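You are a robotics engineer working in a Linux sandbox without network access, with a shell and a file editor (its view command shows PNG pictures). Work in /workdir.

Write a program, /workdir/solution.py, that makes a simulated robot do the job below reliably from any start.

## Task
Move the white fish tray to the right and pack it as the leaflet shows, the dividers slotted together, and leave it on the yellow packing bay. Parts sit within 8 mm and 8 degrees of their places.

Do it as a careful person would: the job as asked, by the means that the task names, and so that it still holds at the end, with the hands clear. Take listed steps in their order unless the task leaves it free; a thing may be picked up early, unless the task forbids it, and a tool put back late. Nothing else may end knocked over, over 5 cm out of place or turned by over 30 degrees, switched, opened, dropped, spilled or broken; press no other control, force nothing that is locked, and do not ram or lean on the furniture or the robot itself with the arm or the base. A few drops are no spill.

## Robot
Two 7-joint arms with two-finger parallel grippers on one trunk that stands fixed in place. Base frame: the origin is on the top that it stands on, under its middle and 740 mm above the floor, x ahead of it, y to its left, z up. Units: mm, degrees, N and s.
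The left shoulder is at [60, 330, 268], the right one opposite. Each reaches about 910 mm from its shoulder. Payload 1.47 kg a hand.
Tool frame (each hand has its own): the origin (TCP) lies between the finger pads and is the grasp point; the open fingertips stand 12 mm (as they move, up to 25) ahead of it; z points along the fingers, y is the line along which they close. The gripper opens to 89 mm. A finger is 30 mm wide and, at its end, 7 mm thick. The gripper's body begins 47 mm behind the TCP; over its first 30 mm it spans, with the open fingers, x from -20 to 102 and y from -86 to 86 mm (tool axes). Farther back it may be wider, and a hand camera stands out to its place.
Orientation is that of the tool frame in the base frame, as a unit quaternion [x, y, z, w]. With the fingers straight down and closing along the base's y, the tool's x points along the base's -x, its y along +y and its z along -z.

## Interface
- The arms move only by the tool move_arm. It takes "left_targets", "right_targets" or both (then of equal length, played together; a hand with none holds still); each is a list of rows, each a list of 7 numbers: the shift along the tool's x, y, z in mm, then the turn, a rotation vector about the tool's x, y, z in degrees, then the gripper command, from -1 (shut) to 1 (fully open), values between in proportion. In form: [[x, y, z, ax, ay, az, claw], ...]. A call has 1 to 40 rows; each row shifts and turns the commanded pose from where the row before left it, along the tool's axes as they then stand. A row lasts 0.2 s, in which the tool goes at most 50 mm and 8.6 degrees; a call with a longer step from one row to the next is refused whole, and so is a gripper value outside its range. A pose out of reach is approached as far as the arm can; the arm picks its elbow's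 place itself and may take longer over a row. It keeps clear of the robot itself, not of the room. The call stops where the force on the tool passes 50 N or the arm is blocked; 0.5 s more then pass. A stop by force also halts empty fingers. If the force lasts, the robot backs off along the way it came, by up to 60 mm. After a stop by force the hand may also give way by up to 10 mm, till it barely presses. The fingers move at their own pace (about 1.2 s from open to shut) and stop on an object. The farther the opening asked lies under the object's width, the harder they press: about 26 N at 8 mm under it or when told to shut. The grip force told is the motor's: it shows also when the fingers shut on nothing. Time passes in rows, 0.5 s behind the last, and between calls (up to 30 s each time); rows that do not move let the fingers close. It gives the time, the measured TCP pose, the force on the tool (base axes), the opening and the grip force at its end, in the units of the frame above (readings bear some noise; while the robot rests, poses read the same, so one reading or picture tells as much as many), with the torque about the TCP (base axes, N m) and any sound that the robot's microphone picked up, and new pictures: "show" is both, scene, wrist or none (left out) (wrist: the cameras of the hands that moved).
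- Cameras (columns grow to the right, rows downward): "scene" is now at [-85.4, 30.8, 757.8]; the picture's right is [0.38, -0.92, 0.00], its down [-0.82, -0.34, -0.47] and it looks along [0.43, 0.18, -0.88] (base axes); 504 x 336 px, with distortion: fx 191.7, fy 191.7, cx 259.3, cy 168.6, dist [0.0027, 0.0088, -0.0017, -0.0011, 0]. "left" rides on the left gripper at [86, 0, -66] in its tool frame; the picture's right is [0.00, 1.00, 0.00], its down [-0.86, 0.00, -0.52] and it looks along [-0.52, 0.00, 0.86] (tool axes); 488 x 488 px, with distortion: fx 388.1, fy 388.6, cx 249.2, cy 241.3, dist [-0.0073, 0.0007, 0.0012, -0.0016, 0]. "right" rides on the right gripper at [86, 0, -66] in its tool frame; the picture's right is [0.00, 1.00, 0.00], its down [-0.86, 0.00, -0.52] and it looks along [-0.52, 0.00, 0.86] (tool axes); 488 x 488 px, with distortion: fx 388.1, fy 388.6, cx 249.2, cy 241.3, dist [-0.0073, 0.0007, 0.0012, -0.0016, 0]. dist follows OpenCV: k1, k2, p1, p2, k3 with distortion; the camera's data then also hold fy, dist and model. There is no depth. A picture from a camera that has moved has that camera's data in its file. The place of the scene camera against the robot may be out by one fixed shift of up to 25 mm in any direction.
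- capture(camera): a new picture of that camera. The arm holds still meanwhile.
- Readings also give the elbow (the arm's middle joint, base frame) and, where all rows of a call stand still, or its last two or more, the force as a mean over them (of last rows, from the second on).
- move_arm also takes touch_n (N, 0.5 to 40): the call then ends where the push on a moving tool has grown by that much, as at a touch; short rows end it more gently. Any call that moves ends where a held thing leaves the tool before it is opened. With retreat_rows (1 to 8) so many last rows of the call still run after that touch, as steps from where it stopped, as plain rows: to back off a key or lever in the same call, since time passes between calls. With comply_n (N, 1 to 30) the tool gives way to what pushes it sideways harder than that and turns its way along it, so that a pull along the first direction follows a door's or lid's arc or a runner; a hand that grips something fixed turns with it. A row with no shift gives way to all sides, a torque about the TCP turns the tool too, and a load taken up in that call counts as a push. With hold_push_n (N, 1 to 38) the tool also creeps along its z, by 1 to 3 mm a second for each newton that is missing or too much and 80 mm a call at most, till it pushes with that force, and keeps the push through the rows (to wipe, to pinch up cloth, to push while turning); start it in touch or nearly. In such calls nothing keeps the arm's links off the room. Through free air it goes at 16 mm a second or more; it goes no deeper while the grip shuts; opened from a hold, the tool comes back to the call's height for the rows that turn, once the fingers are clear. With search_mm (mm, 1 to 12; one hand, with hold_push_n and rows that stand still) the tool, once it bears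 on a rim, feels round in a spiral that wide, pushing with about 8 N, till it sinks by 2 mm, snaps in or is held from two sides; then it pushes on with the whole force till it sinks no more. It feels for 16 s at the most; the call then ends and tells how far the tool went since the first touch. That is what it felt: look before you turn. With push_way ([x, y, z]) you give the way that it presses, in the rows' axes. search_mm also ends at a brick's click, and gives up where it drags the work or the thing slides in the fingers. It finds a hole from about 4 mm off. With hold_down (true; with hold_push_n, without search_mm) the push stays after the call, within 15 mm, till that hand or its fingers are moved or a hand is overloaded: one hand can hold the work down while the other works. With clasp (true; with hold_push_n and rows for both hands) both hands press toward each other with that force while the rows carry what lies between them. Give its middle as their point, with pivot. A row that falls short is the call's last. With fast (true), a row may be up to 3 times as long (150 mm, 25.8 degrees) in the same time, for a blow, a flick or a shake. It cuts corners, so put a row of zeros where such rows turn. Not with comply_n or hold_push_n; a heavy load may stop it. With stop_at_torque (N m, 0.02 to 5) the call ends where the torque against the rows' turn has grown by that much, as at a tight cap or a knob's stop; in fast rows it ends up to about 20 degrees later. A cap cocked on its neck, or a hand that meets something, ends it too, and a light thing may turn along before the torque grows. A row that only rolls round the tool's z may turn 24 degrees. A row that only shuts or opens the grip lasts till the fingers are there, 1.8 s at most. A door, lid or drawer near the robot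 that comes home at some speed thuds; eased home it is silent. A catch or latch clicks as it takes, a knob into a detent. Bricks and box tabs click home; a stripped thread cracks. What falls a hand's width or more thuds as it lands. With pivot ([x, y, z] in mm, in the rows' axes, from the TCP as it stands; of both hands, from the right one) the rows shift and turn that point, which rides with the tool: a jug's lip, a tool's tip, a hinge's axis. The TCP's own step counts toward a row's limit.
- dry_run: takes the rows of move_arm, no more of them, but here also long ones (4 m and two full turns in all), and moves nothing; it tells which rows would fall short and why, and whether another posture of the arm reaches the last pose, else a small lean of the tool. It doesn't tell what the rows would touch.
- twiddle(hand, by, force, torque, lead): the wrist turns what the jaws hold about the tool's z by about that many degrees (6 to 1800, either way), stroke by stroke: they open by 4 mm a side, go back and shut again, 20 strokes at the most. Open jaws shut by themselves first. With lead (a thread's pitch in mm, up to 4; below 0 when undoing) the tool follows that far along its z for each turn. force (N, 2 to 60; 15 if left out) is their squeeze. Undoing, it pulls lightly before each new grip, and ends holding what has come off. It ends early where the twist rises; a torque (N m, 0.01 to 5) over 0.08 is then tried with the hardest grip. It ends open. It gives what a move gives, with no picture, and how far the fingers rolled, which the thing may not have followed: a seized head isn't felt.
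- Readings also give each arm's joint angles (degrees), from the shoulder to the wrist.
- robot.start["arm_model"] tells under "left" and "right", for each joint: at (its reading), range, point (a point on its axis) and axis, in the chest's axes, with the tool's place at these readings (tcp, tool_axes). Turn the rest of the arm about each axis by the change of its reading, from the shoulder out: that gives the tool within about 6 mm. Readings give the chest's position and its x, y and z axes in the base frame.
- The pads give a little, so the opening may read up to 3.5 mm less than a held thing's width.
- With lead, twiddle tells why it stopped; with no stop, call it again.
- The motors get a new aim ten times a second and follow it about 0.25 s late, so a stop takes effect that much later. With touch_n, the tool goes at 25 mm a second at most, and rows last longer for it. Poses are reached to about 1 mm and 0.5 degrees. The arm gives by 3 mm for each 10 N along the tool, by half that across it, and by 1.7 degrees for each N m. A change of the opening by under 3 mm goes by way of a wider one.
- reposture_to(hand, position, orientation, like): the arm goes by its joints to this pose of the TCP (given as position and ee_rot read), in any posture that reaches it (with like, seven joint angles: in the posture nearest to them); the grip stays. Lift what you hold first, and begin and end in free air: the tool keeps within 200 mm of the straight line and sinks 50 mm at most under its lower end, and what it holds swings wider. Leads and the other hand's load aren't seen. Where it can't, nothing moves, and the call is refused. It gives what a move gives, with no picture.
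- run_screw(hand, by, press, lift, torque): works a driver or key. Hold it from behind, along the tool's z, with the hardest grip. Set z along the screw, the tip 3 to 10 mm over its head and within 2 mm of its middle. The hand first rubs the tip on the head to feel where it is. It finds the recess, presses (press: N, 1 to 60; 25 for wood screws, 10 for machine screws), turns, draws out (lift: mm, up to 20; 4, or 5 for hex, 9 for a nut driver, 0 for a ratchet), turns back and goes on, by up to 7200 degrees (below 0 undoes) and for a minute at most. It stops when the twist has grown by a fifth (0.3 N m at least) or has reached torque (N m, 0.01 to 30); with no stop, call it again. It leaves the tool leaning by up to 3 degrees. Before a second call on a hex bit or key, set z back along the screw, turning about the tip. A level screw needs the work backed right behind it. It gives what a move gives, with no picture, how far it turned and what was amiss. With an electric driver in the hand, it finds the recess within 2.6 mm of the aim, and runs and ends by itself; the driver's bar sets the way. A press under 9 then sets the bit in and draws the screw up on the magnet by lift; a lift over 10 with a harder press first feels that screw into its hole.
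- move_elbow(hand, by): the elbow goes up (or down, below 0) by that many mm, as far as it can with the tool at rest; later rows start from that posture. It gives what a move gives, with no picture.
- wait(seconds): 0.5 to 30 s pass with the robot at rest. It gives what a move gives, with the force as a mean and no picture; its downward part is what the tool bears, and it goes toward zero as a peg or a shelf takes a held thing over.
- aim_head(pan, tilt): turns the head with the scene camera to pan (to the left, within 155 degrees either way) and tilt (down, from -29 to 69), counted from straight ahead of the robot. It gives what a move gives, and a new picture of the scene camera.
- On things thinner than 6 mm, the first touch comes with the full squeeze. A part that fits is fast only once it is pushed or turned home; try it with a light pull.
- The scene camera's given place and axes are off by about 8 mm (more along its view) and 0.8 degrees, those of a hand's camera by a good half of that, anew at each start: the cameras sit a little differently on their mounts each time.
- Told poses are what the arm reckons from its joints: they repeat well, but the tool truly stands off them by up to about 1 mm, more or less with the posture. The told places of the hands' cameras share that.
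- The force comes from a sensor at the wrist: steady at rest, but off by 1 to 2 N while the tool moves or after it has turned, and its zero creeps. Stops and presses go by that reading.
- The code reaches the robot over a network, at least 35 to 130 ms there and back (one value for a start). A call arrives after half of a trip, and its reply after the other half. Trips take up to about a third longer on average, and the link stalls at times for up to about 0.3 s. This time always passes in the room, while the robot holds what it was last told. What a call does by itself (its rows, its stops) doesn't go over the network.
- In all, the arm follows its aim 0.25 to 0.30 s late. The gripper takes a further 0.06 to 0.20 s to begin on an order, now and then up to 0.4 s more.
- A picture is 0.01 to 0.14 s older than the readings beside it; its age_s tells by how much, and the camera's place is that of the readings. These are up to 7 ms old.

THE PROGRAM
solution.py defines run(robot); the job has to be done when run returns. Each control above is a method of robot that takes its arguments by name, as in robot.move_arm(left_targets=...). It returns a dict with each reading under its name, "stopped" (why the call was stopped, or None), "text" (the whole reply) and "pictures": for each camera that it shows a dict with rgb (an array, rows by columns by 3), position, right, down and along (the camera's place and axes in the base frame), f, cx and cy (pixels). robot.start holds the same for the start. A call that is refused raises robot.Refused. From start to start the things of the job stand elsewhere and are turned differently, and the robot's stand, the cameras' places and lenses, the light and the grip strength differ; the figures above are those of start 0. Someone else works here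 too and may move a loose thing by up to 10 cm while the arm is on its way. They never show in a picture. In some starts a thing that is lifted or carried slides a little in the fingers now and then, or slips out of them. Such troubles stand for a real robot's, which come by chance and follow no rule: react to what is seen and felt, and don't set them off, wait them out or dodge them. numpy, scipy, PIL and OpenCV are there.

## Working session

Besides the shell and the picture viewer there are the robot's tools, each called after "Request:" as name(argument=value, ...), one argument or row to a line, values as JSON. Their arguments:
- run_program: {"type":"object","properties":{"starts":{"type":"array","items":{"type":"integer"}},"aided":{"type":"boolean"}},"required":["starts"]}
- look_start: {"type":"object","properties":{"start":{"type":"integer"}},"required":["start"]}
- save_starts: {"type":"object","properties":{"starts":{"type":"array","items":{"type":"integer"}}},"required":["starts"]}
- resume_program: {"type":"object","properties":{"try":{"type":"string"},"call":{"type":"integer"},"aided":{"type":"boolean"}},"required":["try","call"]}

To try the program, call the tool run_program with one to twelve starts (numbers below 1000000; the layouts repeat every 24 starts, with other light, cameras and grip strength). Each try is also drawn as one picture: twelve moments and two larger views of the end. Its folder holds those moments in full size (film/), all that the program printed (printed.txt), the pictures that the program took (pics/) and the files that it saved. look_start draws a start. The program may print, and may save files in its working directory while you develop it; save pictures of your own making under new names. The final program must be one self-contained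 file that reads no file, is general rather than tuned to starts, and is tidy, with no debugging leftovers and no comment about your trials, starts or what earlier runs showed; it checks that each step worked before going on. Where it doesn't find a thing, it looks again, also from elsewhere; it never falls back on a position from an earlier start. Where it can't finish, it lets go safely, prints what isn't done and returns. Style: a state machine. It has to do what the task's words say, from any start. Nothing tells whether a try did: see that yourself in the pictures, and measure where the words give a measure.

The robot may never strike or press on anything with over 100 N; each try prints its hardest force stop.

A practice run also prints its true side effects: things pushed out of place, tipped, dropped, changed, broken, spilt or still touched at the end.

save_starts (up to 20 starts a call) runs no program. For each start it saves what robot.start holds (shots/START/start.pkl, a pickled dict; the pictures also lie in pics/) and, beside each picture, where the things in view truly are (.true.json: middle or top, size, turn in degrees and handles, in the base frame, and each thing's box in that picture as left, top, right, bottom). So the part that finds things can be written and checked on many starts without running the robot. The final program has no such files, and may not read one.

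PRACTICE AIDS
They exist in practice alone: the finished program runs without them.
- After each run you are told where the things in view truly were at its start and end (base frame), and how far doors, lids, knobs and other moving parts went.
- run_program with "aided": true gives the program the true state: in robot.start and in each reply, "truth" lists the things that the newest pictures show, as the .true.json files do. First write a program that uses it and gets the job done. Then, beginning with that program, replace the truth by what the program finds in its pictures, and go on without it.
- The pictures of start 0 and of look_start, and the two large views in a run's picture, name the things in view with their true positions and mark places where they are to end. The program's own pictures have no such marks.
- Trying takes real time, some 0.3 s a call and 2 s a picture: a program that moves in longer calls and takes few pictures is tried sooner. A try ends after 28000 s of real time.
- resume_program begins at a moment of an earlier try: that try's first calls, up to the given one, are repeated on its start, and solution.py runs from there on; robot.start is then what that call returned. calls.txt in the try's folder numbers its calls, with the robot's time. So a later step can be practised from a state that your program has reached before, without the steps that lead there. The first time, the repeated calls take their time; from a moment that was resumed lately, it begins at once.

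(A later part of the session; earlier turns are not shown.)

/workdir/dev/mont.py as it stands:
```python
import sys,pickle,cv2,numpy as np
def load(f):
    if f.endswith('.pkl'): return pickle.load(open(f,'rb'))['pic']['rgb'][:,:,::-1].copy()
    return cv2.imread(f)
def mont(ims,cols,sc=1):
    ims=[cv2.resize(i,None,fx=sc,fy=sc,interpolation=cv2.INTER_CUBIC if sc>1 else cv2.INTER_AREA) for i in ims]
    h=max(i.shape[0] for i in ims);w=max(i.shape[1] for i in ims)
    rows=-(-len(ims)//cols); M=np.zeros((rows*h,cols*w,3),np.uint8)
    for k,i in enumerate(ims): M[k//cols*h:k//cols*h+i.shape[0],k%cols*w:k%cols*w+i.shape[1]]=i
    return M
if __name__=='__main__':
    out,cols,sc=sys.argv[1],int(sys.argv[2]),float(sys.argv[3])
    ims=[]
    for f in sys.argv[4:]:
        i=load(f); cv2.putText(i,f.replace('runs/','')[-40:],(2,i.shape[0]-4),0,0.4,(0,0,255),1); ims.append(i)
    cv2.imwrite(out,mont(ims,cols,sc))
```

View /workdir/pics/m.png

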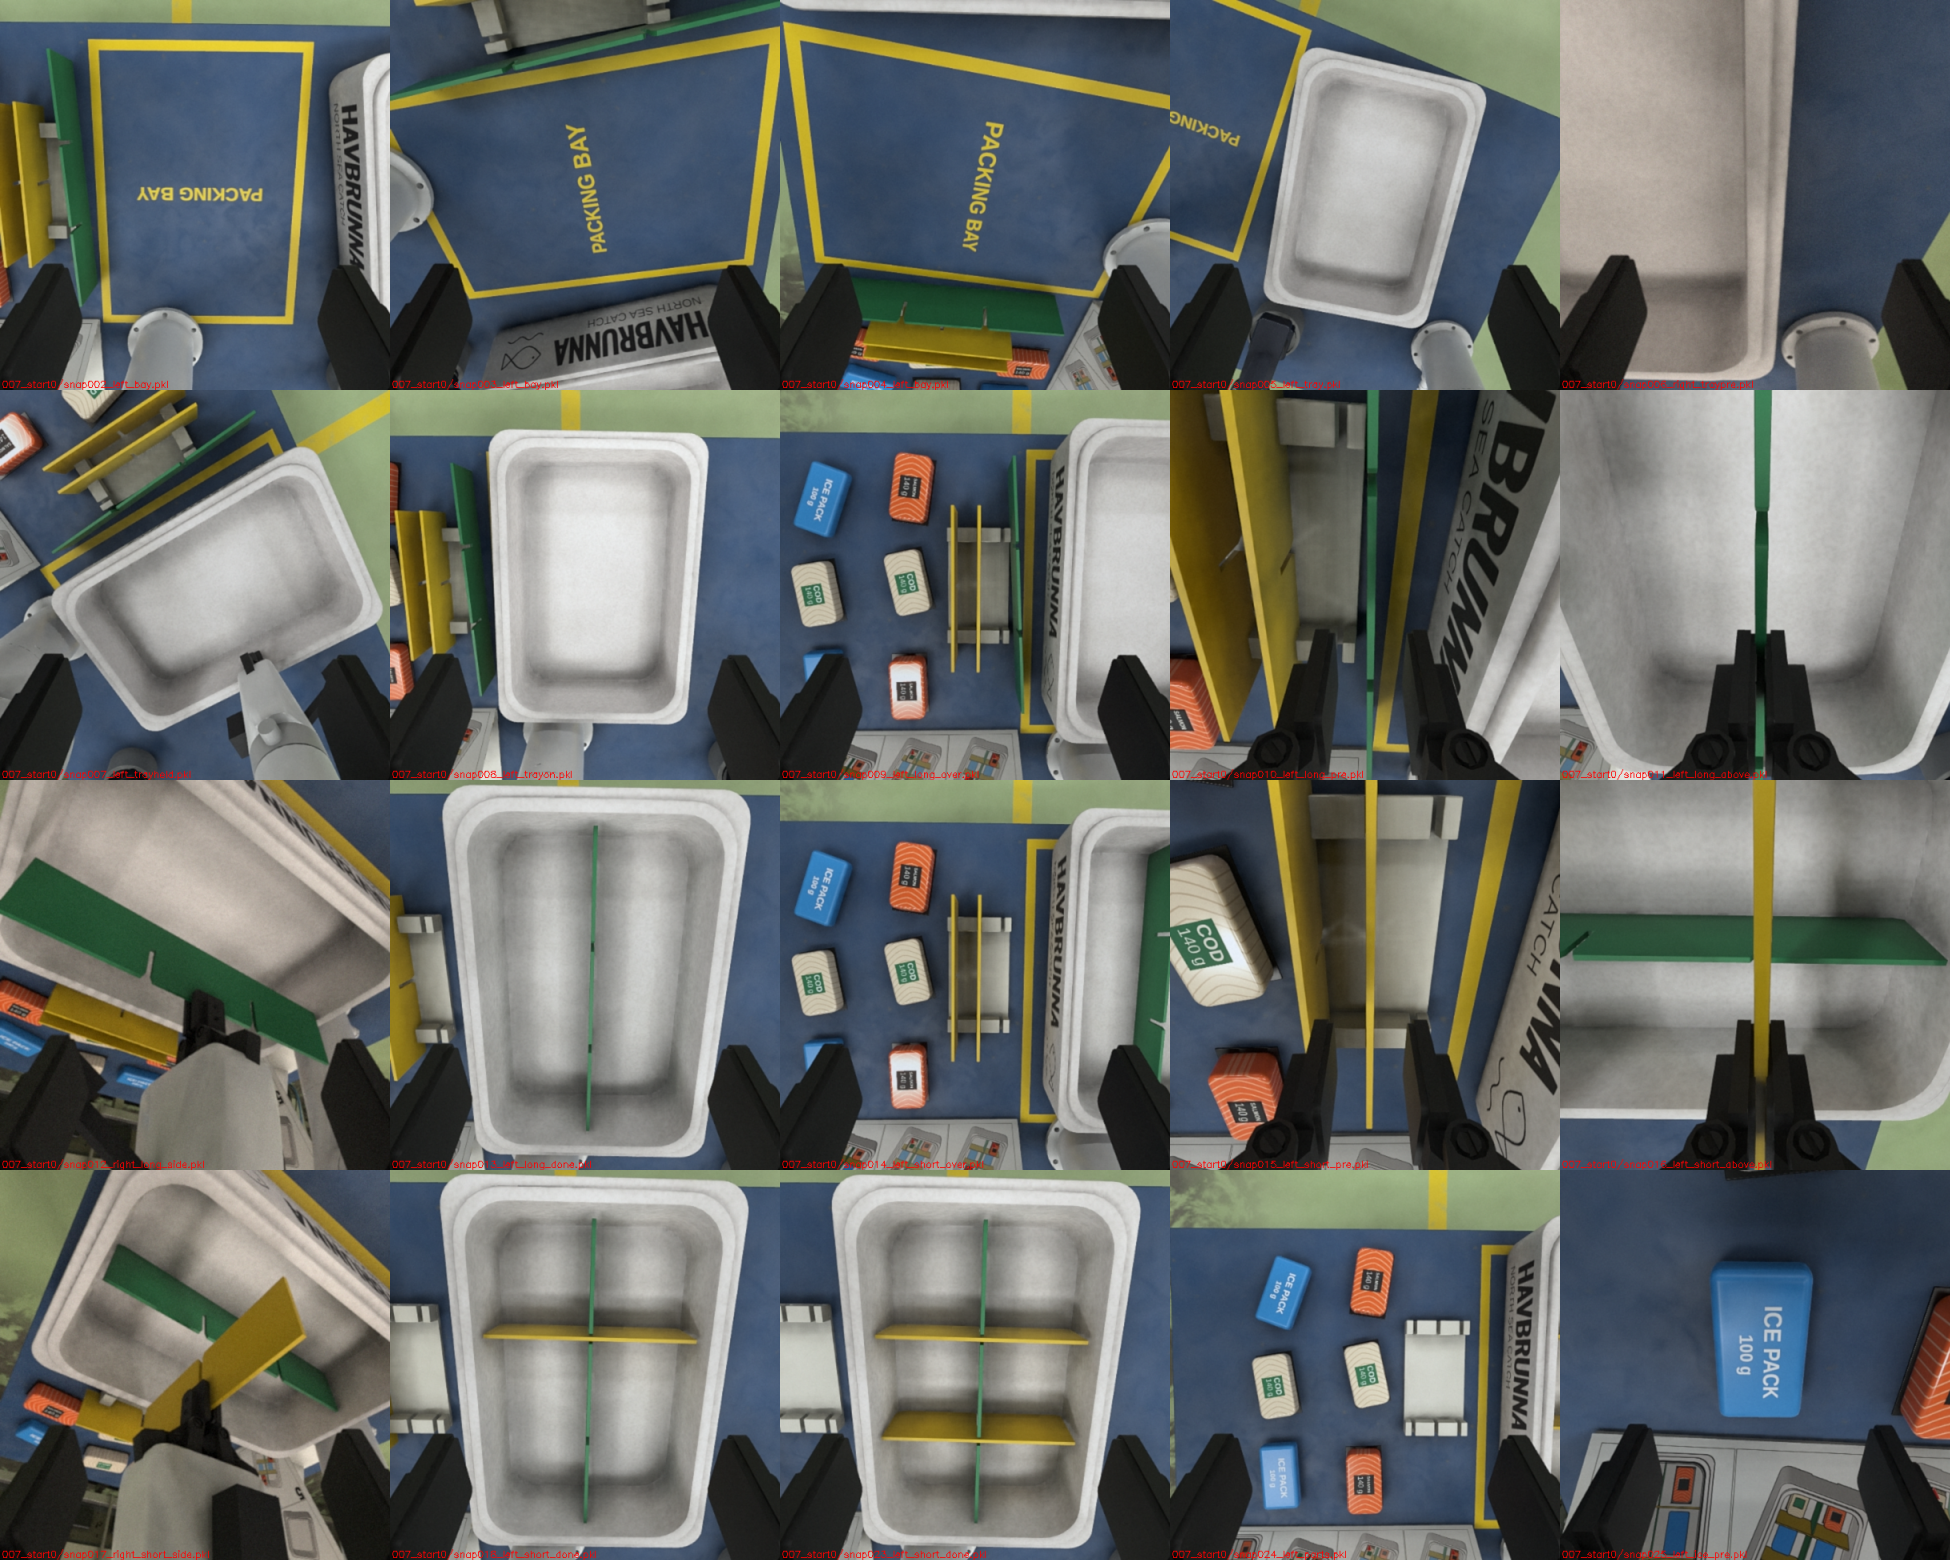

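```bash
cd /workdir; cat tab.py; python3 tab.py; ls start0/pics; python3 dev/mont.py pics/m.png 4 0.95 shots/{0,1,2,3,4,5,6,7,8,9,10,11,12,13,14,15,16,17,18,19,20,21,22,23}/pics/000_scene.png
```

```text
import json,pickle,glob
for s in range(24):
    d=pickle.load(open(f'shots/{s}/start.pkl','rb'))
    th={}
    for c in ['scene','left','right']:
        for t in json.load(open(f'shots/{s}/pics/000_{c}.true.json'))['things']:
            th[(t['name'],tuple(t.get('centre',t.get('top'))))]=t
    print('== ',s,'L',d['left_position'],'R',d['right_position'],d['head pan, tilt'],d['pictures']['scene']['position'],d['pictures']['scene']['f'],d['pictures']['left']['f'], d['chest position'])
    for k in sorted(th):
        t=th[k]; print('   ',k[0],k[1],t['size'],t['yaw'],t.get('tilt'),{a:b for a,b in t.items() if a not in('name','centre','top','size','yaw','tilt','foot_top_z','box')} or '')
==  0 L [375.9, 473.2, 339.7] R [480.8, 94.0, 231.4] [22.4, 62.2] [-85.4  30.8 757.8] 191.7 388.1 [-0.1, -0.0, 268.0]
    cod portion (322.0, 745.0, 15.0) [98.0, 56.0, 30.0] -171.0 0 
    cod portion (340.0, 609.0, 15.0) [98.0, 56.0, 30.0] -168.0 0 
    long divider (336.0, 452.0, 35.0) [344.0, 4.0, 70.0] -177.0 0 
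    salmon portion (475.0, 602.0, 15.0) [98.0, 56.0, 30.0] 172.0 0 
    short divider (335.0, 505.0, 41.0) [219.0, 4.0, 70.0] -180.0 0 
    short divider (335.0, 539.0, 41.0) [219.0, 4.0, 70.0] -180.0 0 
    small ice pack (459.0, 733.0, 12.0) [98.0, 54.0, 24.0] 160.0 0 
    white fish tray (318.0, -71.0, 55.0) [400.0, 275.0, 110.0] -171.0 0 
    yellow packing bay (315.0, 275.0, 0.0) [320.0, 444.0] 90.0 None 
==  1 L [68.4, 730.4, 336.1] R [463.1, 4.4, 334.9] [21.5, 63.9] [-87.8  28.5 755.3] 227.6 388.1 [-0.1, 0.0, 268.0]
    cod portion (317.0, 635.0, 15.0) [98.0, 56.0, 30.0] 177.0 0 
    cod portion (337.0, 719.0, 15.0) [98.0, 56.0, 30.0] 175.0 0 
    leaflet (1.0, 631.0, 133.0) [420.0, 193.0, 265.0] 88.0 0 
    long divider (335.0, 471.0, 41.0) [344.0, 4.0, 70.0] -180.0 0 
    salmon portion (189.0, 593.0, 15.0) [98.0, 56.0, 30.0] -169.0 0 
    salmon portion (451.0, 602.0, 15.0) [98.0, 56.0, 30.0] 175.0 0 
    short divider (335.0, 505.0, 41.0) [219.0, 4.0, 70.0] -180.0 0 
    short divider (335.0, 539.0, 41.0) [219.0, 4.0, 70.0] -180.0 0 
    small ice pack (212.0, 726.0, 12.0) [98.0, 54.0, 24.0] -175.0 0 
    small ice pack (461.0, 693.0, 12.0) [98.0, 54.0, 24.0] 174.0 0 
    white fish tray (288.0, -43.0, 55.0) [400.0, 275.0, 110.0] -164.0 0 
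    yellow packing bay (315.0, 275.0, 0.0) [320.0, 444.0] 90.0 None 
==  2 L [392.8, 506.2, 304.4] R [549.6, -330.1, 216.0] [21.3, 63.9] [-87.5  28.2 755.4] 255.5 388.1 [0.1, -0.1, 267.9]
    cod portion (374.0, 650.0, 15.0) [98.0, 56.0, 30.0] 179.0 0 
    cod portion (381.0, 563.0, 15.0) [98.0, 56.0, 30.0] 177.0 0 
    leaflet (69.0, 607.0, 133.0) [420.0, 193.0, 265.0] 86.0 0 
    long divider (380.0, 395.0, 35.0) [344.0, 4.0, 70.0] -179.0 0 
    salmon portion (254.0, 562.0, 15.0) [98.0, 56.0, 30.0] -175.0 0 
    salmon portion (533.0, 555.0, 15.0) [98.0, 56.0, 30.0] -178.0 0 
    short divider (385.0, 455.0, 41.0) [219.0, 4.0, 70.0] -180.0 0 
    short divider (385.0, 489.0, 41.0) [219.0, 4.0, 70.0] -180.0 0 
    small ice pack (257.0, 685.0, 12.0) [98.0, 54.0, 24.0] 178.0 0 
    small ice pack (508.0, 693.0, 12.0) [98.0, 54.0, 24.0] 162.0 0 
    white fish tray (290.0, -37.0, 55.0) [400.0, 275.0, 110.0] 163.0 0 
    yellow packing bay (365.0, 225.0, 0.0) [320.0, 444.0] 90.0 None 
==  3 L [68.2, 730.3, 337.7] R [457.4, 71.1, 253.9] [33.5, 62.6] [-93.4  44.  757.1] 194.5 388.1 [-0.0, 0.1, 268.0]
    cod portion (317.0, 606.0, 15.0) [98.0, 56.0, 30.0] -179.0 0 
    cod portion (334.0, 737.0, 15.0) [98.0, 56.0, 30.0] 167.0 0 
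    leaflet (1.0, 665.0, 133.0) [420.0, 193.0, 265.0] 96.0 0 
    long divider (335.0, 471.0, 41.0) [344.0, 4.0, 70.0] -180.0 0 
    salmon portion (188.0, 606.0, 15.0) [98.0, 56.0, 30.0] 173.0 0 
    salmon portion (485.0, 612.0, 15.0) [98.0, 56.0, 30.0] 168.0 0 
    short divider (335.0, 505.0, 41.0) [219.0, 4.0, 70.0] -180.0 0 
    short divider (335.0, 539.0, 41.0) [219.0, 4.0, 70.0] -180.0 0 
    small ice pack (203.0, 714.0, 12.0) [98.0, 54.0, 24.0] -143.0 0 
    small ice pack (481.0, 705.0, 12.0) [98.0, 54.0, 24.0] 178.0 0 
    white fish tray (301.0, 62.0, 55.0) [400.0, 275.0, 110.0] -168.0 0 
    yellow packing bay (315.0, 275.0, 0.0) [320.0, 444.0] 90.0 None 
==  4 L [68.3, 730.4, 339.7] R [460.5, 49.4, 256.9] [31.4, 60.0] [-87.9  44.  760.9] 207.6 388.1 [-0.0, 0.0, 268.1]
    cod portion (325.0, 625.0, 15.0) [98.0, 56.0, 30.0] -177.0 0 
    cod portion (339.0, 735.0, 15.0) [98.0, 56.0, 30.0] -167.0 0 
    leaflet (2.0, 664.0, 133.0) [420.0, 193.0, 265.0] 97.0 0 
    long divider (341.0, 452.0, 35.0) [344.0, 4.0, 70.0] -179.0 0 
    salmon portion (191.0, 609.0, 15.0) [98.0, 56.0, 30.0] -179.0 0 
    salmon portion (460.0, 605.0, 15.0) [98.0, 56.0, 30.0] 177.0 0 
    short divider (335.0, 505.0, 41.0) [219.0, 4.0, 70.0] -180.0 0 
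    short divider (335.0, 539.0, 41.0) [219.0, 4.0, 70.0] -180.0 0 
    small ice pack (195.0, 719.0, 12.0) [98.0, 54.0, 24.0] -160.0 0 
    small ice pack (481.0, 724.0, 12.0) [98.0, 54.0, 24.0] 159.0 0 
    white fish tray (335.0, 68.0, 55.0) [400.0, 275.0, 110.0] 178.0 0 
    yellow packing bay (315.0, 275.0, 0.0) [320.0, 444.0] 90.0 None 
==  5 L [68.0, 730.5, 282.1] R [457.6, 69.8, 252.9] [20.8, 61.6] [-83.7  29.  758.5] 235.9 388.1 [0.0, 0.0, 268.2]
    cod portion (361.0, 602.0, 15.0) [98.0, 56.0, 30.0] 180.0 0 
    cod portion (372.0, 726.0, 15.0) [98.0, 56.0, 30.0] 171.0 0 
    leaflet (40.0, 638.0, 133.0) [420.0, 193.0, 265.0] 94.0 0 
    long divider (385.0, 471.0, 41.0) [344.0, 4.0, 70.0] -180.0 0 
    salmon portion (233.0, 610.0, 15.0) [98.0, 56.0, 30.0] -180.0 0 
    salmon portion (515.0, 614.0, 15.0) [98.0, 56.0, 30.0] -177.0 0 
    short divider (385.0, 505.0, 41.0) [219.0, 4.0, 70.0] -180.0 0 
    short divider (385.0, 539.0, 41.0) [219.0, 4.0, 70.0] -180.0 0 
    small ice pack (230.0, 731.0, 12.0) [98.0, 54.0, 24.0] 170.0 0 
    small ice pack (528.0, 722.0, 12.0) [98.0, 54.0, 24.0] 155.0 0 
    white fish tray (336.0, -58.0, 55.0) [400.0, 275.0, 110.0] -164.0 0 
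    yellow packing bay (365.0, 275.0, 0.0) [320.0, 444.0] 90.0 None 
==  6 L [68.0, 730.5, 313.5] R [665.3, -329.9, 179.1] [28.5, 62.4] [-89.4  38.3 757.4] 214.5 388.1 [0.0, 0.1, 268.0]
    cod portion (321.0, 599.0, 15.0) [98.0, 56.0, 30.0] -177.0 0 
    cod portion (323.0, 720.0, 15.0) [98.0, 56.0, 30.0] -178.0 0 
    leaflet (9.0, 614.0, 133.0) [420.0, 193.0, 265.0] 85.0 0 
    long divider (333.0, 449.0, 35.0) [344.0, 4.0, 70.0] -176.0 0 
    salmon portion (203.0, 606.0, 15.0) [98.0, 56.0, 30.0] -178.0 0 
    salmon portion (480.0, 596.0, 15.0) [98.0, 56.0, 30.0] 168.0 0 
    short divider (335.0, 505.0, 41.0) [219.0, 4.0, 70.0] -180.0 0 
    short divider (335.0, 539.0, 41.0) [219.0, 4.0, 70.0] -180.0 0 
    small ice pack (203.0, 729.0, 12.0) [98.0, 54.0, 24.0] -180.0 0 
    small ice pack (479.0, 701.0, 12.0) [98.0, 54.0, 24.0] 154.0 0 
    white fish tray (272.0, 78.0, 55.0) [400.0, 275.0, 110.0] -176.0 0 
    yellow packing bay (315.0, 275.0, 0.0) [320.0, 444.0] 90.0 None 
==  7 L [68.1, 730.5, 295.5] R [388.0, 49.1, 293.6] [25.7, 62.6] [-87.9  34.7 757.1] 244.0 388.1 [0.0, -0.2, 268.1]
    cod portion (377.0, 738.0, 15.0) [98.0, 56.0, 30.0] 150.0 0 
    cod portion (406.0, 614.0, 15.0) [98.0, 56.0, 30.0] -176.0 0 
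    leaflet (56.0, 628.0, 133.0) [420.0, 193.0, 265.0] 92.0 0 
    long divider (385.0, 471.0, 41.0) [344.0, 4.0, 70.0] -180.0 0 
    salmon portion (256.0, 612.0, 15.0) [98.0, 56.0, 30.0] 175.0 0 
    salmon portion (525.0, 617.0, 15.0) [98.0, 56.0, 30.0] 177.0 0 
    short divider (385.0, 505.0, 41.0) [219.0, 4.0, 70.0] -180.0 0 
    short divider (385.0, 539.0, 41.0) [219.0, 4.0, 70.0] -180.0 0 
    small ice pack (238.0, 701.0, 12.0) [98.0, 54.0, 24.0] -167.0 0 
    small ice pack (532.0, 721.0, 12.0) [98.0, 54.0, 24.0] -178.0 0 
    white fish tray (289.0, 11.0, 55.0) [400.0, 275.0, 110.0] 165.0 0 
    yellow packing bay (365.0, 275.0, 0.0) [320.0, 444.0] 90.0 None 
==  8 L [67.4, 730.4, 282.6] R [390.0, 34.3, 274.8] [19.6, 63.2] [-85.7  26.4 756.3] 262.0 388.1 [0.0, 0.0, 268.0]
    cod portion (391.0, 577.0, 15.0) [98.0, 56.0, 30.0] 179.0 0 
    cod portion (392.0, 656.0, 15.0) [98.0, 56.0, 30.0] -180.0 0 
    leaflet (45.0, 617.0, 133.0) [420.0, 193.0, 265.0] 85.0 0 
    long divider (416.0, 398.0, 35.0) [344.0, 4.0, 70.0] -173.0 0 
    salmon portion (249.0, 544.0, 15.0) [98.0, 56.0, 30.0] -168.0 0 
    salmon portion (509.0, 547.0, 15.0) [98.0, 56.0, 30.0] 172.0 0 
    short divider (385.0, 455.0, 41.0) [219.0, 4.0, 70.0] -180.0 0 
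    short divider (385.0, 489.0, 41.0) [219.0, 4.0, 70.0] -180.0 0 
    small ice pack (251.0, 631.0, 12.0) [98.0, 54.0, 24.0] 179.0 0 
    small ice pack (535.0, 642.0, 12.0) [98.0, 54.0, 24.0] 169.0 0 
    white fish tray (262.0, -82.0, 55.0) [400.0, 275.0, 110.0] -179.0 0 
    yellow packing bay (365.0, 225.0, 0.0) [320.0, 444.0] 90.0 None 
==  9 L [68.1, 730.2, 271.5] R [386.4, 62.9, 334.3] [23.9, 63.1] [-87.6  32.1 756.5] 214.3 388.1 [-0.1, 0.0, 268.1]
    cod portion (380.0, 610.0, 15.0) [98.0, 56.0, 30.0] -177.0 0 
    cod portion (387.0, 711.0, 15.0) [98.0, 56.0, 30.0] 177.0 0 
    leaflet (47.0, 649.0, 133.0) [420.0, 193.0, 265.0] 84.0 0 
    long divider (377.0, 454.0, 35.0) [344.0, 4.0, 70.0] -180.0 0 
    salmon portion (260.0, 611.0, 15.0) [98.0, 56.0, 30.0] 176.0 0 
    salmon portion (499.0, 591.0, 15.0) [98.0, 56.0, 30.0] 171.0 0 
    short divider (385.0, 505.0, 41.0) [219.0, 4.0, 70.0] -180.0 0 
    short divider (385.0, 539.0, 41.0) [219.0, 4.0, 70.0] -180.0 0 
    small ice pack (254.0, 705.0, 12.0) [98.0, 54.0, 24.0] -157.0 0 
    small ice pack (525.0, 692.0, 12.0) [98.0, 54.0, 24.0] -163.0 0 
    white fish tray (306.0, -11.0, 55.0) [400.0, 275.0, 110.0] -161.0 0 
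    yellow packing bay (365.0, 275.0, 0.0) [320.0, 444.0] 90.0 None 
==  10 L [396.0, 503.6, 287.3] R [386.9, 58.3, 340.1] [21.6, 61.9] [-84.5  29.9 758.1] 204.3 388.1 [-0.1, -0.1, 268.0]
    cod portion (374.0, 697.0, 15.0) [98.0, 56.0, 30.0] -173.0 0 
    cod portion (383.0, 613.0, 15.0) [98.0, 56.0, 30.0] -180.0 0 
    leaflet (84.0, 658.0, 133.0) [420.0, 193.0, 265.0] 91.0 0 
    long divider (380.0, 450.0, 35.0) [344.0, 4.0, 70.0] 176.0 0 
    salmon portion (259.0, 600.0, 15.0) [98.0, 56.0, 30.0] -172.0 0 
    salmon portion (517.0, 596.0, 15.0) [98.0, 56.0, 30.0] 168.0 0 
    short divider (385.0, 505.0, 41.0) [219.0, 4.0, 70.0] -180.0 0 
    short divider (385.0, 539.0, 41.0) [219.0, 4.0, 70.0] -180.0 0 
    small ice pack (250.0, 695.0, 12.0) [98.0, 54.0, 24.0] -177.0 0 
    small ice pack (525.0, 715.0, 12.0) [98.0, 54.0, 24.0] 161.0 0 
    white fish tray (332.0, 53.0, 55.0) [400.0, 275.0, 110.0] -164.0 0 
    yellow packing bay (365.0, 275.0, 0.0) [320.0, 444.0] 90.0 None 
==  11 L [68.2, 730.3, 282.1] R [460.7, 44.3, 250.2] [29.3, 61.3] [-88.4  40.3 758.9] 242.5 388.1 [-0.0, 0.1, 267.8]
    cod portion (329.0, 713.0, 15.0) [98.0, 56.0, 30.0] -158.0 0 
    cod portion (355.0, 609.0, 15.0) [98.0, 56.0, 30.0] -176.0 0 
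    leaflet (20.0, 661.0, 133.0) [420.0, 193.0, 265.0] 90.0 0 
    long divider (335.0, 471.0, 41.0) [344.0, 4.0, 70.0] -180.0 0 
    salmon portion (185.0, 607.0, 15.0) [98.0, 56.0, 30.0] -176.0 0 
    salmon portion (483.0, 604.0, 15.0) [98.0, 56.0, 30.0] -164.0 0 
    short divider (335.0, 505.0, 41.0) [219.0, 4.0, 70.0] -180.0 0 
    short divider (335.0, 539.0, 41.0) [219.0, 4.0, 70.0] -180.0 0 
    small ice pack (192.0, 711.0, 12.0) [98.0, 54.0, 24.0] 170.0 0 
    small ice pack (480.0, 727.0, 12.0) [98.0, 54.0, 24.0] 179.0 0 
    white fish tray (332.0, -31.0, 55.0) [400.0, 275.0, 110.0] -177.0 0 
    yellow packing bay (315.0, 275.0, 0.0) [320.0, 444.0] 90.0 None 
==  12 L [68.5, 730.4, 286.0] R [462.7, 9.6, 298.1] [27.8, 63.3] [-90.3  36.7 756.2] 204.6 388.1 [0.1, 0.1, 267.9]
    cod portion (326.0, 625.0, 15.0) [98.0, 56.0, 30.0] -176.0 0 
    cod portion (343.0, 712.0, 15.0) [98.0, 56.0, 30.0] -176.0 0 
    leaflet (17.0, 610.0, 133.0) [420.0, 193.0, 265.0] 93.0 0 
    long divider (335.0, 471.0, 41.0) [344.0, 4.0, 70.0] -180.0 0 
    salmon portion (197.0, 598.0, 15.0) [98.0, 56.0, 30.0] -172.0 0 
    salmon portion (466.0, 613.0, 15.0) [98.0, 56.0, 30.0] -175.0 0 
    short divider (335.0, 505.0, 41.0) [219.0, 4.0, 70.0] -180.0 0 
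    short divider (335.0, 539.0, 41.0) [219.0, 4.0, 70.0] -180.0 0 
    small ice pack (197.0, 708.0, 12.0) [98.0, 54.0, 24.0] -173.0 0 
    small ice pack (481.0, 733.0, 12.0) [98.0, 54.0, 24.0] 176.0 0 
    white fish tray (293.0, -19.0, 55.0) [400.0, 275.0, 110.0] -169.0 0 
    yellow packing bay (315.0, 275.0, 0.0) [320.0, 444.0] 90.0 None 
==  13 L [68.1, 730.4, 288.7] R [389.7, 45.4, 312.1] [37.5, 60.6] [-93.8  50.7 759.9] 191.8 388.1 [-0.0, -0.0, 267.8]
    cod portion (316.0, 701.0, 15.0) [98.0, 56.0, 30.0] -180.0 0 
    cod portion (346.0, 602.0, 15.0) [98.0, 56.0, 30.0] -179.0 0 
    leaflet (-9.0, 652.0, 133.0) [420.0, 193.0, 265.0] 94.0 0 
    long divider (335.0, 471.0, 41.0) [344.0, 4.0, 70.0] -180.0 0 
    salmon portion (194.0, 608.0, 15.0) [98.0, 56.0, 30.0] -168.0 0 
    salmon portion (464.0, 610.0, 15.0) [98.0, 56.0, 30.0] 173.0 0 
    short divider (335.0, 505.0, 41.0) [219.0, 4.0, 70.0] -180.0 0 
    short divider (335.0, 539.0, 41.0) [219.0, 4.0, 70.0] -180.0 0 
    small ice pack (200.0, 715.0, 12.0) [98.0, 54.0, 24.0] -180.0 0 
    small ice pack (468.0, 725.0, 12.0) [98.0, 54.0, 24.0] 154.0 0 
    white fish tray (306.0, 72.0, 55.0) [400.0, 275.0, 110.0] 178.0 0 
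    yellow packing bay (315.0, 275.0, 0.0) [320.0, 444.0] 90.0 None 
==  14 L [68.7, 730.4, 294.8] R [549.3, -330.0, 294.6] [22.6, 62.7] [-86.3  30.7 757. ] 207.6 388.1 [-0.0, 0.1, 268.1]
    cod portion (380.0, 560.0, 15.0) [98.0, 56.0, 30.0] -177.0 0 
    cod portion (383.0, 676.0, 15.0) [98.0, 56.0, 30.0] -147.0 0 
    leaflet (62.0, 615.0, 133.0) [420.0, 193.0, 265.0] 84.0 0 
    long divider (385.0, 421.0, 41.0) [344.0, 4.0, 70.0] -180.0 0 
    salmon portion (253.0, 552.0, 15.0) [98.0, 56.0, 30.0] -178.0 0 
    salmon portion (511.0, 561.0, 15.0) [98.0, 56.0, 30.0] 176.0 0 
    short divider (385.0, 455.0, 41.0) [219.0, 4.0, 70.0] -180.0 0 
    short divider (385.0, 489.0, 41.0) [219.0, 4.0, 70.0] -180.0 0 
    small ice pack (248.0, 644.0, 12.0) [98.0, 54.0, 24.0] 174.0 0 
    small ice pack (530.0, 672.0, 12.0) [98.0, 54.0, 24.0] 168.0 0 
    white fish tray (320.0, -47.0, 55.0) [400.0, 275.0, 110.0] 161.0 0 
    yellow packing bay (365.0, 225.0, 0.0) [320.0, 444.0] 90.0 None 
==  15 L [67.9, 730.8, 288.2] R [459.2, 58.4, 248.9] [27.2, 61.6] [-87.4  37.3 758.4] 239.8 388.1 [0.0, 0.1, 268.1]
    cod portion (331.0, 629.0, 15.0) [98.0, 56.0, 30.0] -179.0 0 
    cod portion (331.0, 736.0, 15.0) [98.0, 56.0, 30.0] 171.0 0 
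    leaflet (12.0, 647.0, 133.0) [420.0, 193.0, 265.0] 83.0 0 
    long divider (335.0, 471.0, 41.0) [344.0, 4.0, 70.0] -180.0 0 
    salmon portion (207.0, 612.0, 15.0) [98.0, 56.0, 30.0] 178.0 0 
    salmon portion (477.0, 612.0, 15.0) [98.0, 56.0, 30.0] -170.0 0 
    short divider (335.0, 505.0, 41.0) [219.0, 4.0, 70.0] -180.0 0 
    short divider (335.0, 539.0, 41.0) [219.0, 4.0, 70.0] -180.0 0 
    small ice pack (211.0, 707.0, 12.0) [98.0, 54.0, 24.0] 178.0 0 
    small ice pack (480.0, 722.0, 12.0) [98.0, 54.0, 24.0] 165.0 0 
    white fish tray (302.0, 22.0, 55.0) [400.0, 275.0, 110.0] 178.0 0 
    yellow packing bay (315.0, 275.0, 0.0) [320.0, 444.0] 90.0 None 
==  16 L [68.5, 730.4, 308.2] R [459.2, 58.3, 234.3] [19.4, 62.5] [-84.5  26.6 757.2] 215.0 388.1 [-0.2, 0.1, 268.1]
    cod portion (376.0, 622.0, 15.0) [98.0, 56.0, 30.0] -176.0 0 
    cod portion (393.0, 700.0, 15.0) [98.0, 56.0, 30.0] -178.0 0 
    leaflet (33.0, 662.0, 133.0) [420.0, 193.0, 265.0] 88.0 0 
    long divider (385.0, 471.0, 41.0) [344.0, 4.0, 70.0] -180.0 0 
    salmon portion (229.0, 600.0, 15.0) [98.0, 56.0, 30.0] -171.0 0 
    salmon portion (528.0, 616.0, 15.0) [98.0, 56.0, 30.0] -180.0 0 
    short divider (385.0, 505.0, 41.0) [219.0, 4.0, 70.0] -180.0 0 
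    short divider (385.0, 539.0, 41.0) [219.0, 4.0, 70.0] -180.0 0 
    small ice pack (210.0, 696.0, 12.0) [98.0, 54.0, 24.0] 174.0 0 
    small ice pack (519.0, 726.0, 12.0) [98.0, 54.0, 24.0] 174.0 0 
    white fish tray (318.0, -27.0, 55.0) [400.0, 275.0, 110.0] 159.0 0 
    yellow packing bay (365.0, 275.0, 0.0) [320.0, 444.0] 90.0 None 
==  17 L [415.1, 488.1, 282.5] R [462.5, 15.4, 316.2] [23.7, 62.2] [-86.1  32.4 757.6] 221.8 388.1 [0.0, 0.1, 268.1]
    cod portion (372.0, 736.0, 15.0) [98.0, 56.0, 30.0] 169.0 0 
    cod portion (390.0, 609.0, 15.0) [98.0, 56.0, 30.0] -179.0 0 
    leaflet (56.0, 672.0, 133.0) [420.0, 193.0, 265.0] 91.0 0 
    long divider (401.0, 448.0, 35.0) [344.0, 4.0, 70.0] -173.0 0 
    salmon portion (250.0, 607.0, 15.0) [98.0, 56.0, 30.0] -175.0 0 
    salmon portion (515.0, 602.0, 15.0) [98.0, 56.0, 30.0] 155.0 0 
    short divider (385.0, 505.0, 41.0) [219.0, 4.0, 70.0] -180.0 0 
    short divider (385.0, 539.0, 41.0) [219.0, 4.0, 70.0] -180.0 0 
    small ice pack (508.0, 714.0, 12.0) [98.0, 54.0, 24.0] -180.0 0 
    white fish tray (287.0, 24.0, 55.0) [400.0, 275.0, 110.0] 173.0 0 
    yellow packing bay (365.0, 275.0, 0.0) [320.0, 444.0] 90.0 None 
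==  18 L [67.9, 730.4, 270.2] R [390.2, 34.8, 297.0] [23.5, 64.4] [-89.5  30.6 754.7] 250.7 388.1 [0.0, -0.0, 268.2]
    cod portion (321.0, 698.0, 15.0) [98.0, 56.0, 30.0] 175.0 0 
    cod portion (356.0, 605.0, 15.0) [98.0, 56.0, 30.0] 180.0 0 
    leaflet (6.0, 632.0, 133.0) [420.0, 193.0, 265.0] 86.0 0 
    long divider (338.0, 454.0, 35.0) [344.0, 4.0, 70.0] -179.0 0 
    salmon portion (199.0, 610.0, 15.0) [98.0, 56.0, 30.0] -167.0 0 
    salmon portion (477.0, 616.0, 15.0) [98.0, 56.0, 30.0] -180.0 0 
    short divider (335.0, 505.0, 41.0) [219.0, 4.0, 70.0] -180.0 0 
    short divider (335.0, 539.0, 41.0) [219.0, 4.0, 70.0] -180.0 0 
    small ice pack (189.0, 725.0, 12.0) [98.0, 54.0, 24.0] -172.0 0 
    small ice pack (463.0, 710.0, 12.0) [98.0, 54.0, 24.0] 163.0 0 
    white fish tray (297.0, -68.0, 55.0) [400.0, 275.0, 110.0] 170.0 0 
    yellow packing bay (315.0, 275.0, 0.0) [320.0, 444.0] 90.0 None 
==  19 L [68.5, 730.3, 340.0] R [384.6, 70.6, 318.0] [26.3, 63.0] [-89.1  35.1 756.5] 199.7 388.1 [0.0, 0.1, 267.9]
    cod portion (335.0, 624.0, 15.0) [98.0, 56.0, 30.0] -175.0 0 
    cod portion (336.0, 716.0, 15.0) [98.0, 56.0, 30.0] -173.0 0 
    leaflet (-12.0, 633.0, 133.0) [420.0, 193.0, 265.0] 87.0 0 
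    long divider (335.0, 471.0, 41.0) [344.0, 4.0, 70.0] -180.0 0 
    salmon portion (162.0, 620.0, 15.0) [98.0, 56.0, 30.0] 177.0 0 
    salmon portion (457.0, 608.0, 15.0) [98.0, 56.0, 30.0] 169.0 0 
    short divider (335.0, 505.0, 41.0) [219.0, 4.0, 70.0] -180.0 0 
    short divider (335.0, 539.0, 41.0) [219.0, 4.0, 70.0] -180.0 0 
    small ice pack (194.0, 733.0, 12.0) [98.0, 54.0, 24.0] -179.0 0 
    small ice pack (480.0, 704.0, 12.0) [98.0, 54.0, 24.0] 180.0 0 
    white fish tray (286.0, -24.0, 55.0) [400.0, 275.0, 110.0] -174.0 0 
    yellow packing bay (315.0, 275.0, 0.0) [320.0, 444.0] 90.0 None 
==  20 L [68.3, 730.2, 256.9] R [461.4, 41.8, 239.8] [22.9, 64.3] [-89.1  30.  754.8] 212.2 388.1 [0.0, 0.0, 268.0]
    cod portion (320.0, 696.0, 15.0) [98.0, 56.0, 30.0] 167.0 0 
    cod portion (329.0, 611.0, 15.0) [98.0, 56.0, 30.0] 176.0 0 
    leaflet (16.0, 652.0, 133.0) [420.0, 193.0, 265.0] 94.0 0 
    long divider (335.0, 471.0, 41.0) [344.0, 4.0, 70.0] -180.0 0 
    salmon portion (200.0, 610.0, 15.0) [98.0, 56.0, 30.0] -177.0 0 
    salmon portion (466.0, 594.0, 15.0) [98.0, 56.0, 30.0] 170.0 0 
    short divider (335.0, 505.0, 41.0) [219.0, 4.0, 70.0] -180.0 0 
    short divider (335.0, 539.0, 41.0) [219.0, 4.0, 70.0] -180.0 0 
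    small ice pack (194.0, 715.0, 12.0) [98.0, 54.0, 24.0] -180.0 0 
    small ice pack (457.0, 724.0, 12.0) [98.0, 54.0, 24.0] -167.0 0 
    white fish tray (286.0, -63.0, 55.0) [400.0, 275.0, 110.0] 167.0 0 
    yellow packing bay (315.0, 275.0, 0.0) [320.0, 444.0] 90.0 None 
==  21 L [68.1, 730.3, 339.9] R [389.0, 44.1, 329.8] [29.0, 61.6] [-88.6  39.7 758.5] 266.0 388.1 [0.0, -0.1, 268.1]
    cod portion (336.0, 730.0, 15.0) [98.0, 56.0, 30.0] -167.0 0 
    cod portion (348.0, 616.0, 15.0) [98.0, 56.0, 30.0] 177.0 0 
    leaflet (35.0, 634.0, 133.0) [420.0, 193.0, 265.0] 91.0 0 
    long divider (329.0, 456.0, 35.0) [344.0, 4.0, 70.0] 179.0 0 
    salmon portion (212.0, 607.0, 15.0) [98.0, 56.0, 30.0] -178.0 0 
    salmon portion (492.0, 594.0, 15.0) [98.0, 56.0, 30.0] 175.0 0 
    short divider (335.0, 505.0, 41.0) [219.0, 4.0, 70.0] -180.0 0 
    short divider (335.0, 539.0, 41.0) [219.0, 4.0, 70.0] -180.0 0 
    small ice pack (210.0, 697.0, 12.0) [98.0, 54.0, 24.0] 176.0 0 
    small ice pack (478.0, 729.0, 12.0) [98.0, 54.0, 24.0] -178.0 0 
    white fish tray (306.0, -8.0, 55.0) [400.0, 275.0, 110.0] -178.0 0 
    yellow packing bay (315.0, 275.0, 0.0) [320.0, 444.0] 90.0 None 
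==  22 L [67.4, 730.5, 295.6] R [390.0, 35.4, 277.0] [40.8, 60.6] [-96.9  54.4 759.9] 213.9 388.1 [0.0, -0.1, 268.0]
    cod portion (340.0, 716.0, 15.0) [98.0, 56.0, 30.0] 166.0 0 
    cod portion (357.0, 615.0, 15.0) [98.0, 56.0, 30.0] -174.0 0 
    leaflet (35.0, 636.0, 133.0) [420.0, 193.0, 265.0] 90.0 0 
    long divider (345.0, 451.0, 35.0) [344.0, 4.0, 70.0] -175.0 0 
    salmon portion (207.0, 619.0, 15.0) [98.0, 56.0, 30.0] -178.0 0 
    salmon portion (487.0, 600.0, 15.0) [98.0, 56.0, 30.0] 168.0 0 
    short divider (335.0, 505.0, 41.0) [219.0, 4.0, 70.0] -180.0 0 
    short divider (335.0, 539.0, 41.0) [219.0, 4.0, 70.0] -180.0 0 
    small ice pack (208.0, 737.0, 12.0) [98.0, 54.0, 24.0] -161.0 0 
    small ice pack (487.0, 705.0, 12.0) [98.0, 54.0, 24.0] 173.0 0 
    white fish tray (336.0, 43.0, 55.0) [400.0, 275.0, 110.0] 178.0 0 
    yellow packing bay (315.0, 275.0, 0.0) [320.0, 444.0] 90.0 None 
==  23 L [68.5, 730.5, 296.8] R [458.2, 63.5, 263.8] [24.7, 62.7] [-87.6  33.3 756.9] 222.0 388.1 [-0.1, -0.1, 268.0]
    cod portion (389.0, 629.0, 15.0) [98.0, 56.0, 30.0] -170.0 0 
    cod portion (391.0, 721.0, 15.0) [98.0, 56.0, 30.0] -178.0 0 
    leaflet (73.0, 628.0, 133.0) [420.0, 193.0, 265.0] 92.0 0 
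    long divider (385.0, 471.0, 41.0) [344.0, 4.0, 70.0] -180.0 0 
    salmon portion (250.0, 595.0, 15.0) [98.0, 56.0, 30.0] -175.0 0 
    salmon portion (512.0, 606.0, 15.0) [98.0, 56.0, 30.0] 179.0 0 
    short divider (385.0, 505.0, 41.0) [219.0, 4.0, 70.0] -180.0 0 
    short divider (385.0, 539.0, 41.0) [219.0, 4.0, 70.0] -180.0 0 
    small ice pack (270.0, 732.0, 12.0) [98.0, 54.0, 24.0] 176.0 0 
    small ice pack (522.0, 732.0, 12.0) [98.0, 54.0, 24.0] 174.0 0 
    white fish tray (293.0, -87.0, 55.0) [400.0, 275.0, 110.0] 179.0 0 
    yellow packing bay (365.0, 275.0, 0.0) [320.0, 444.0] 90.0 None 
000_left.json
000_left.png
000_right.json
000_right.png
000_scene.json
000_scene.png
```

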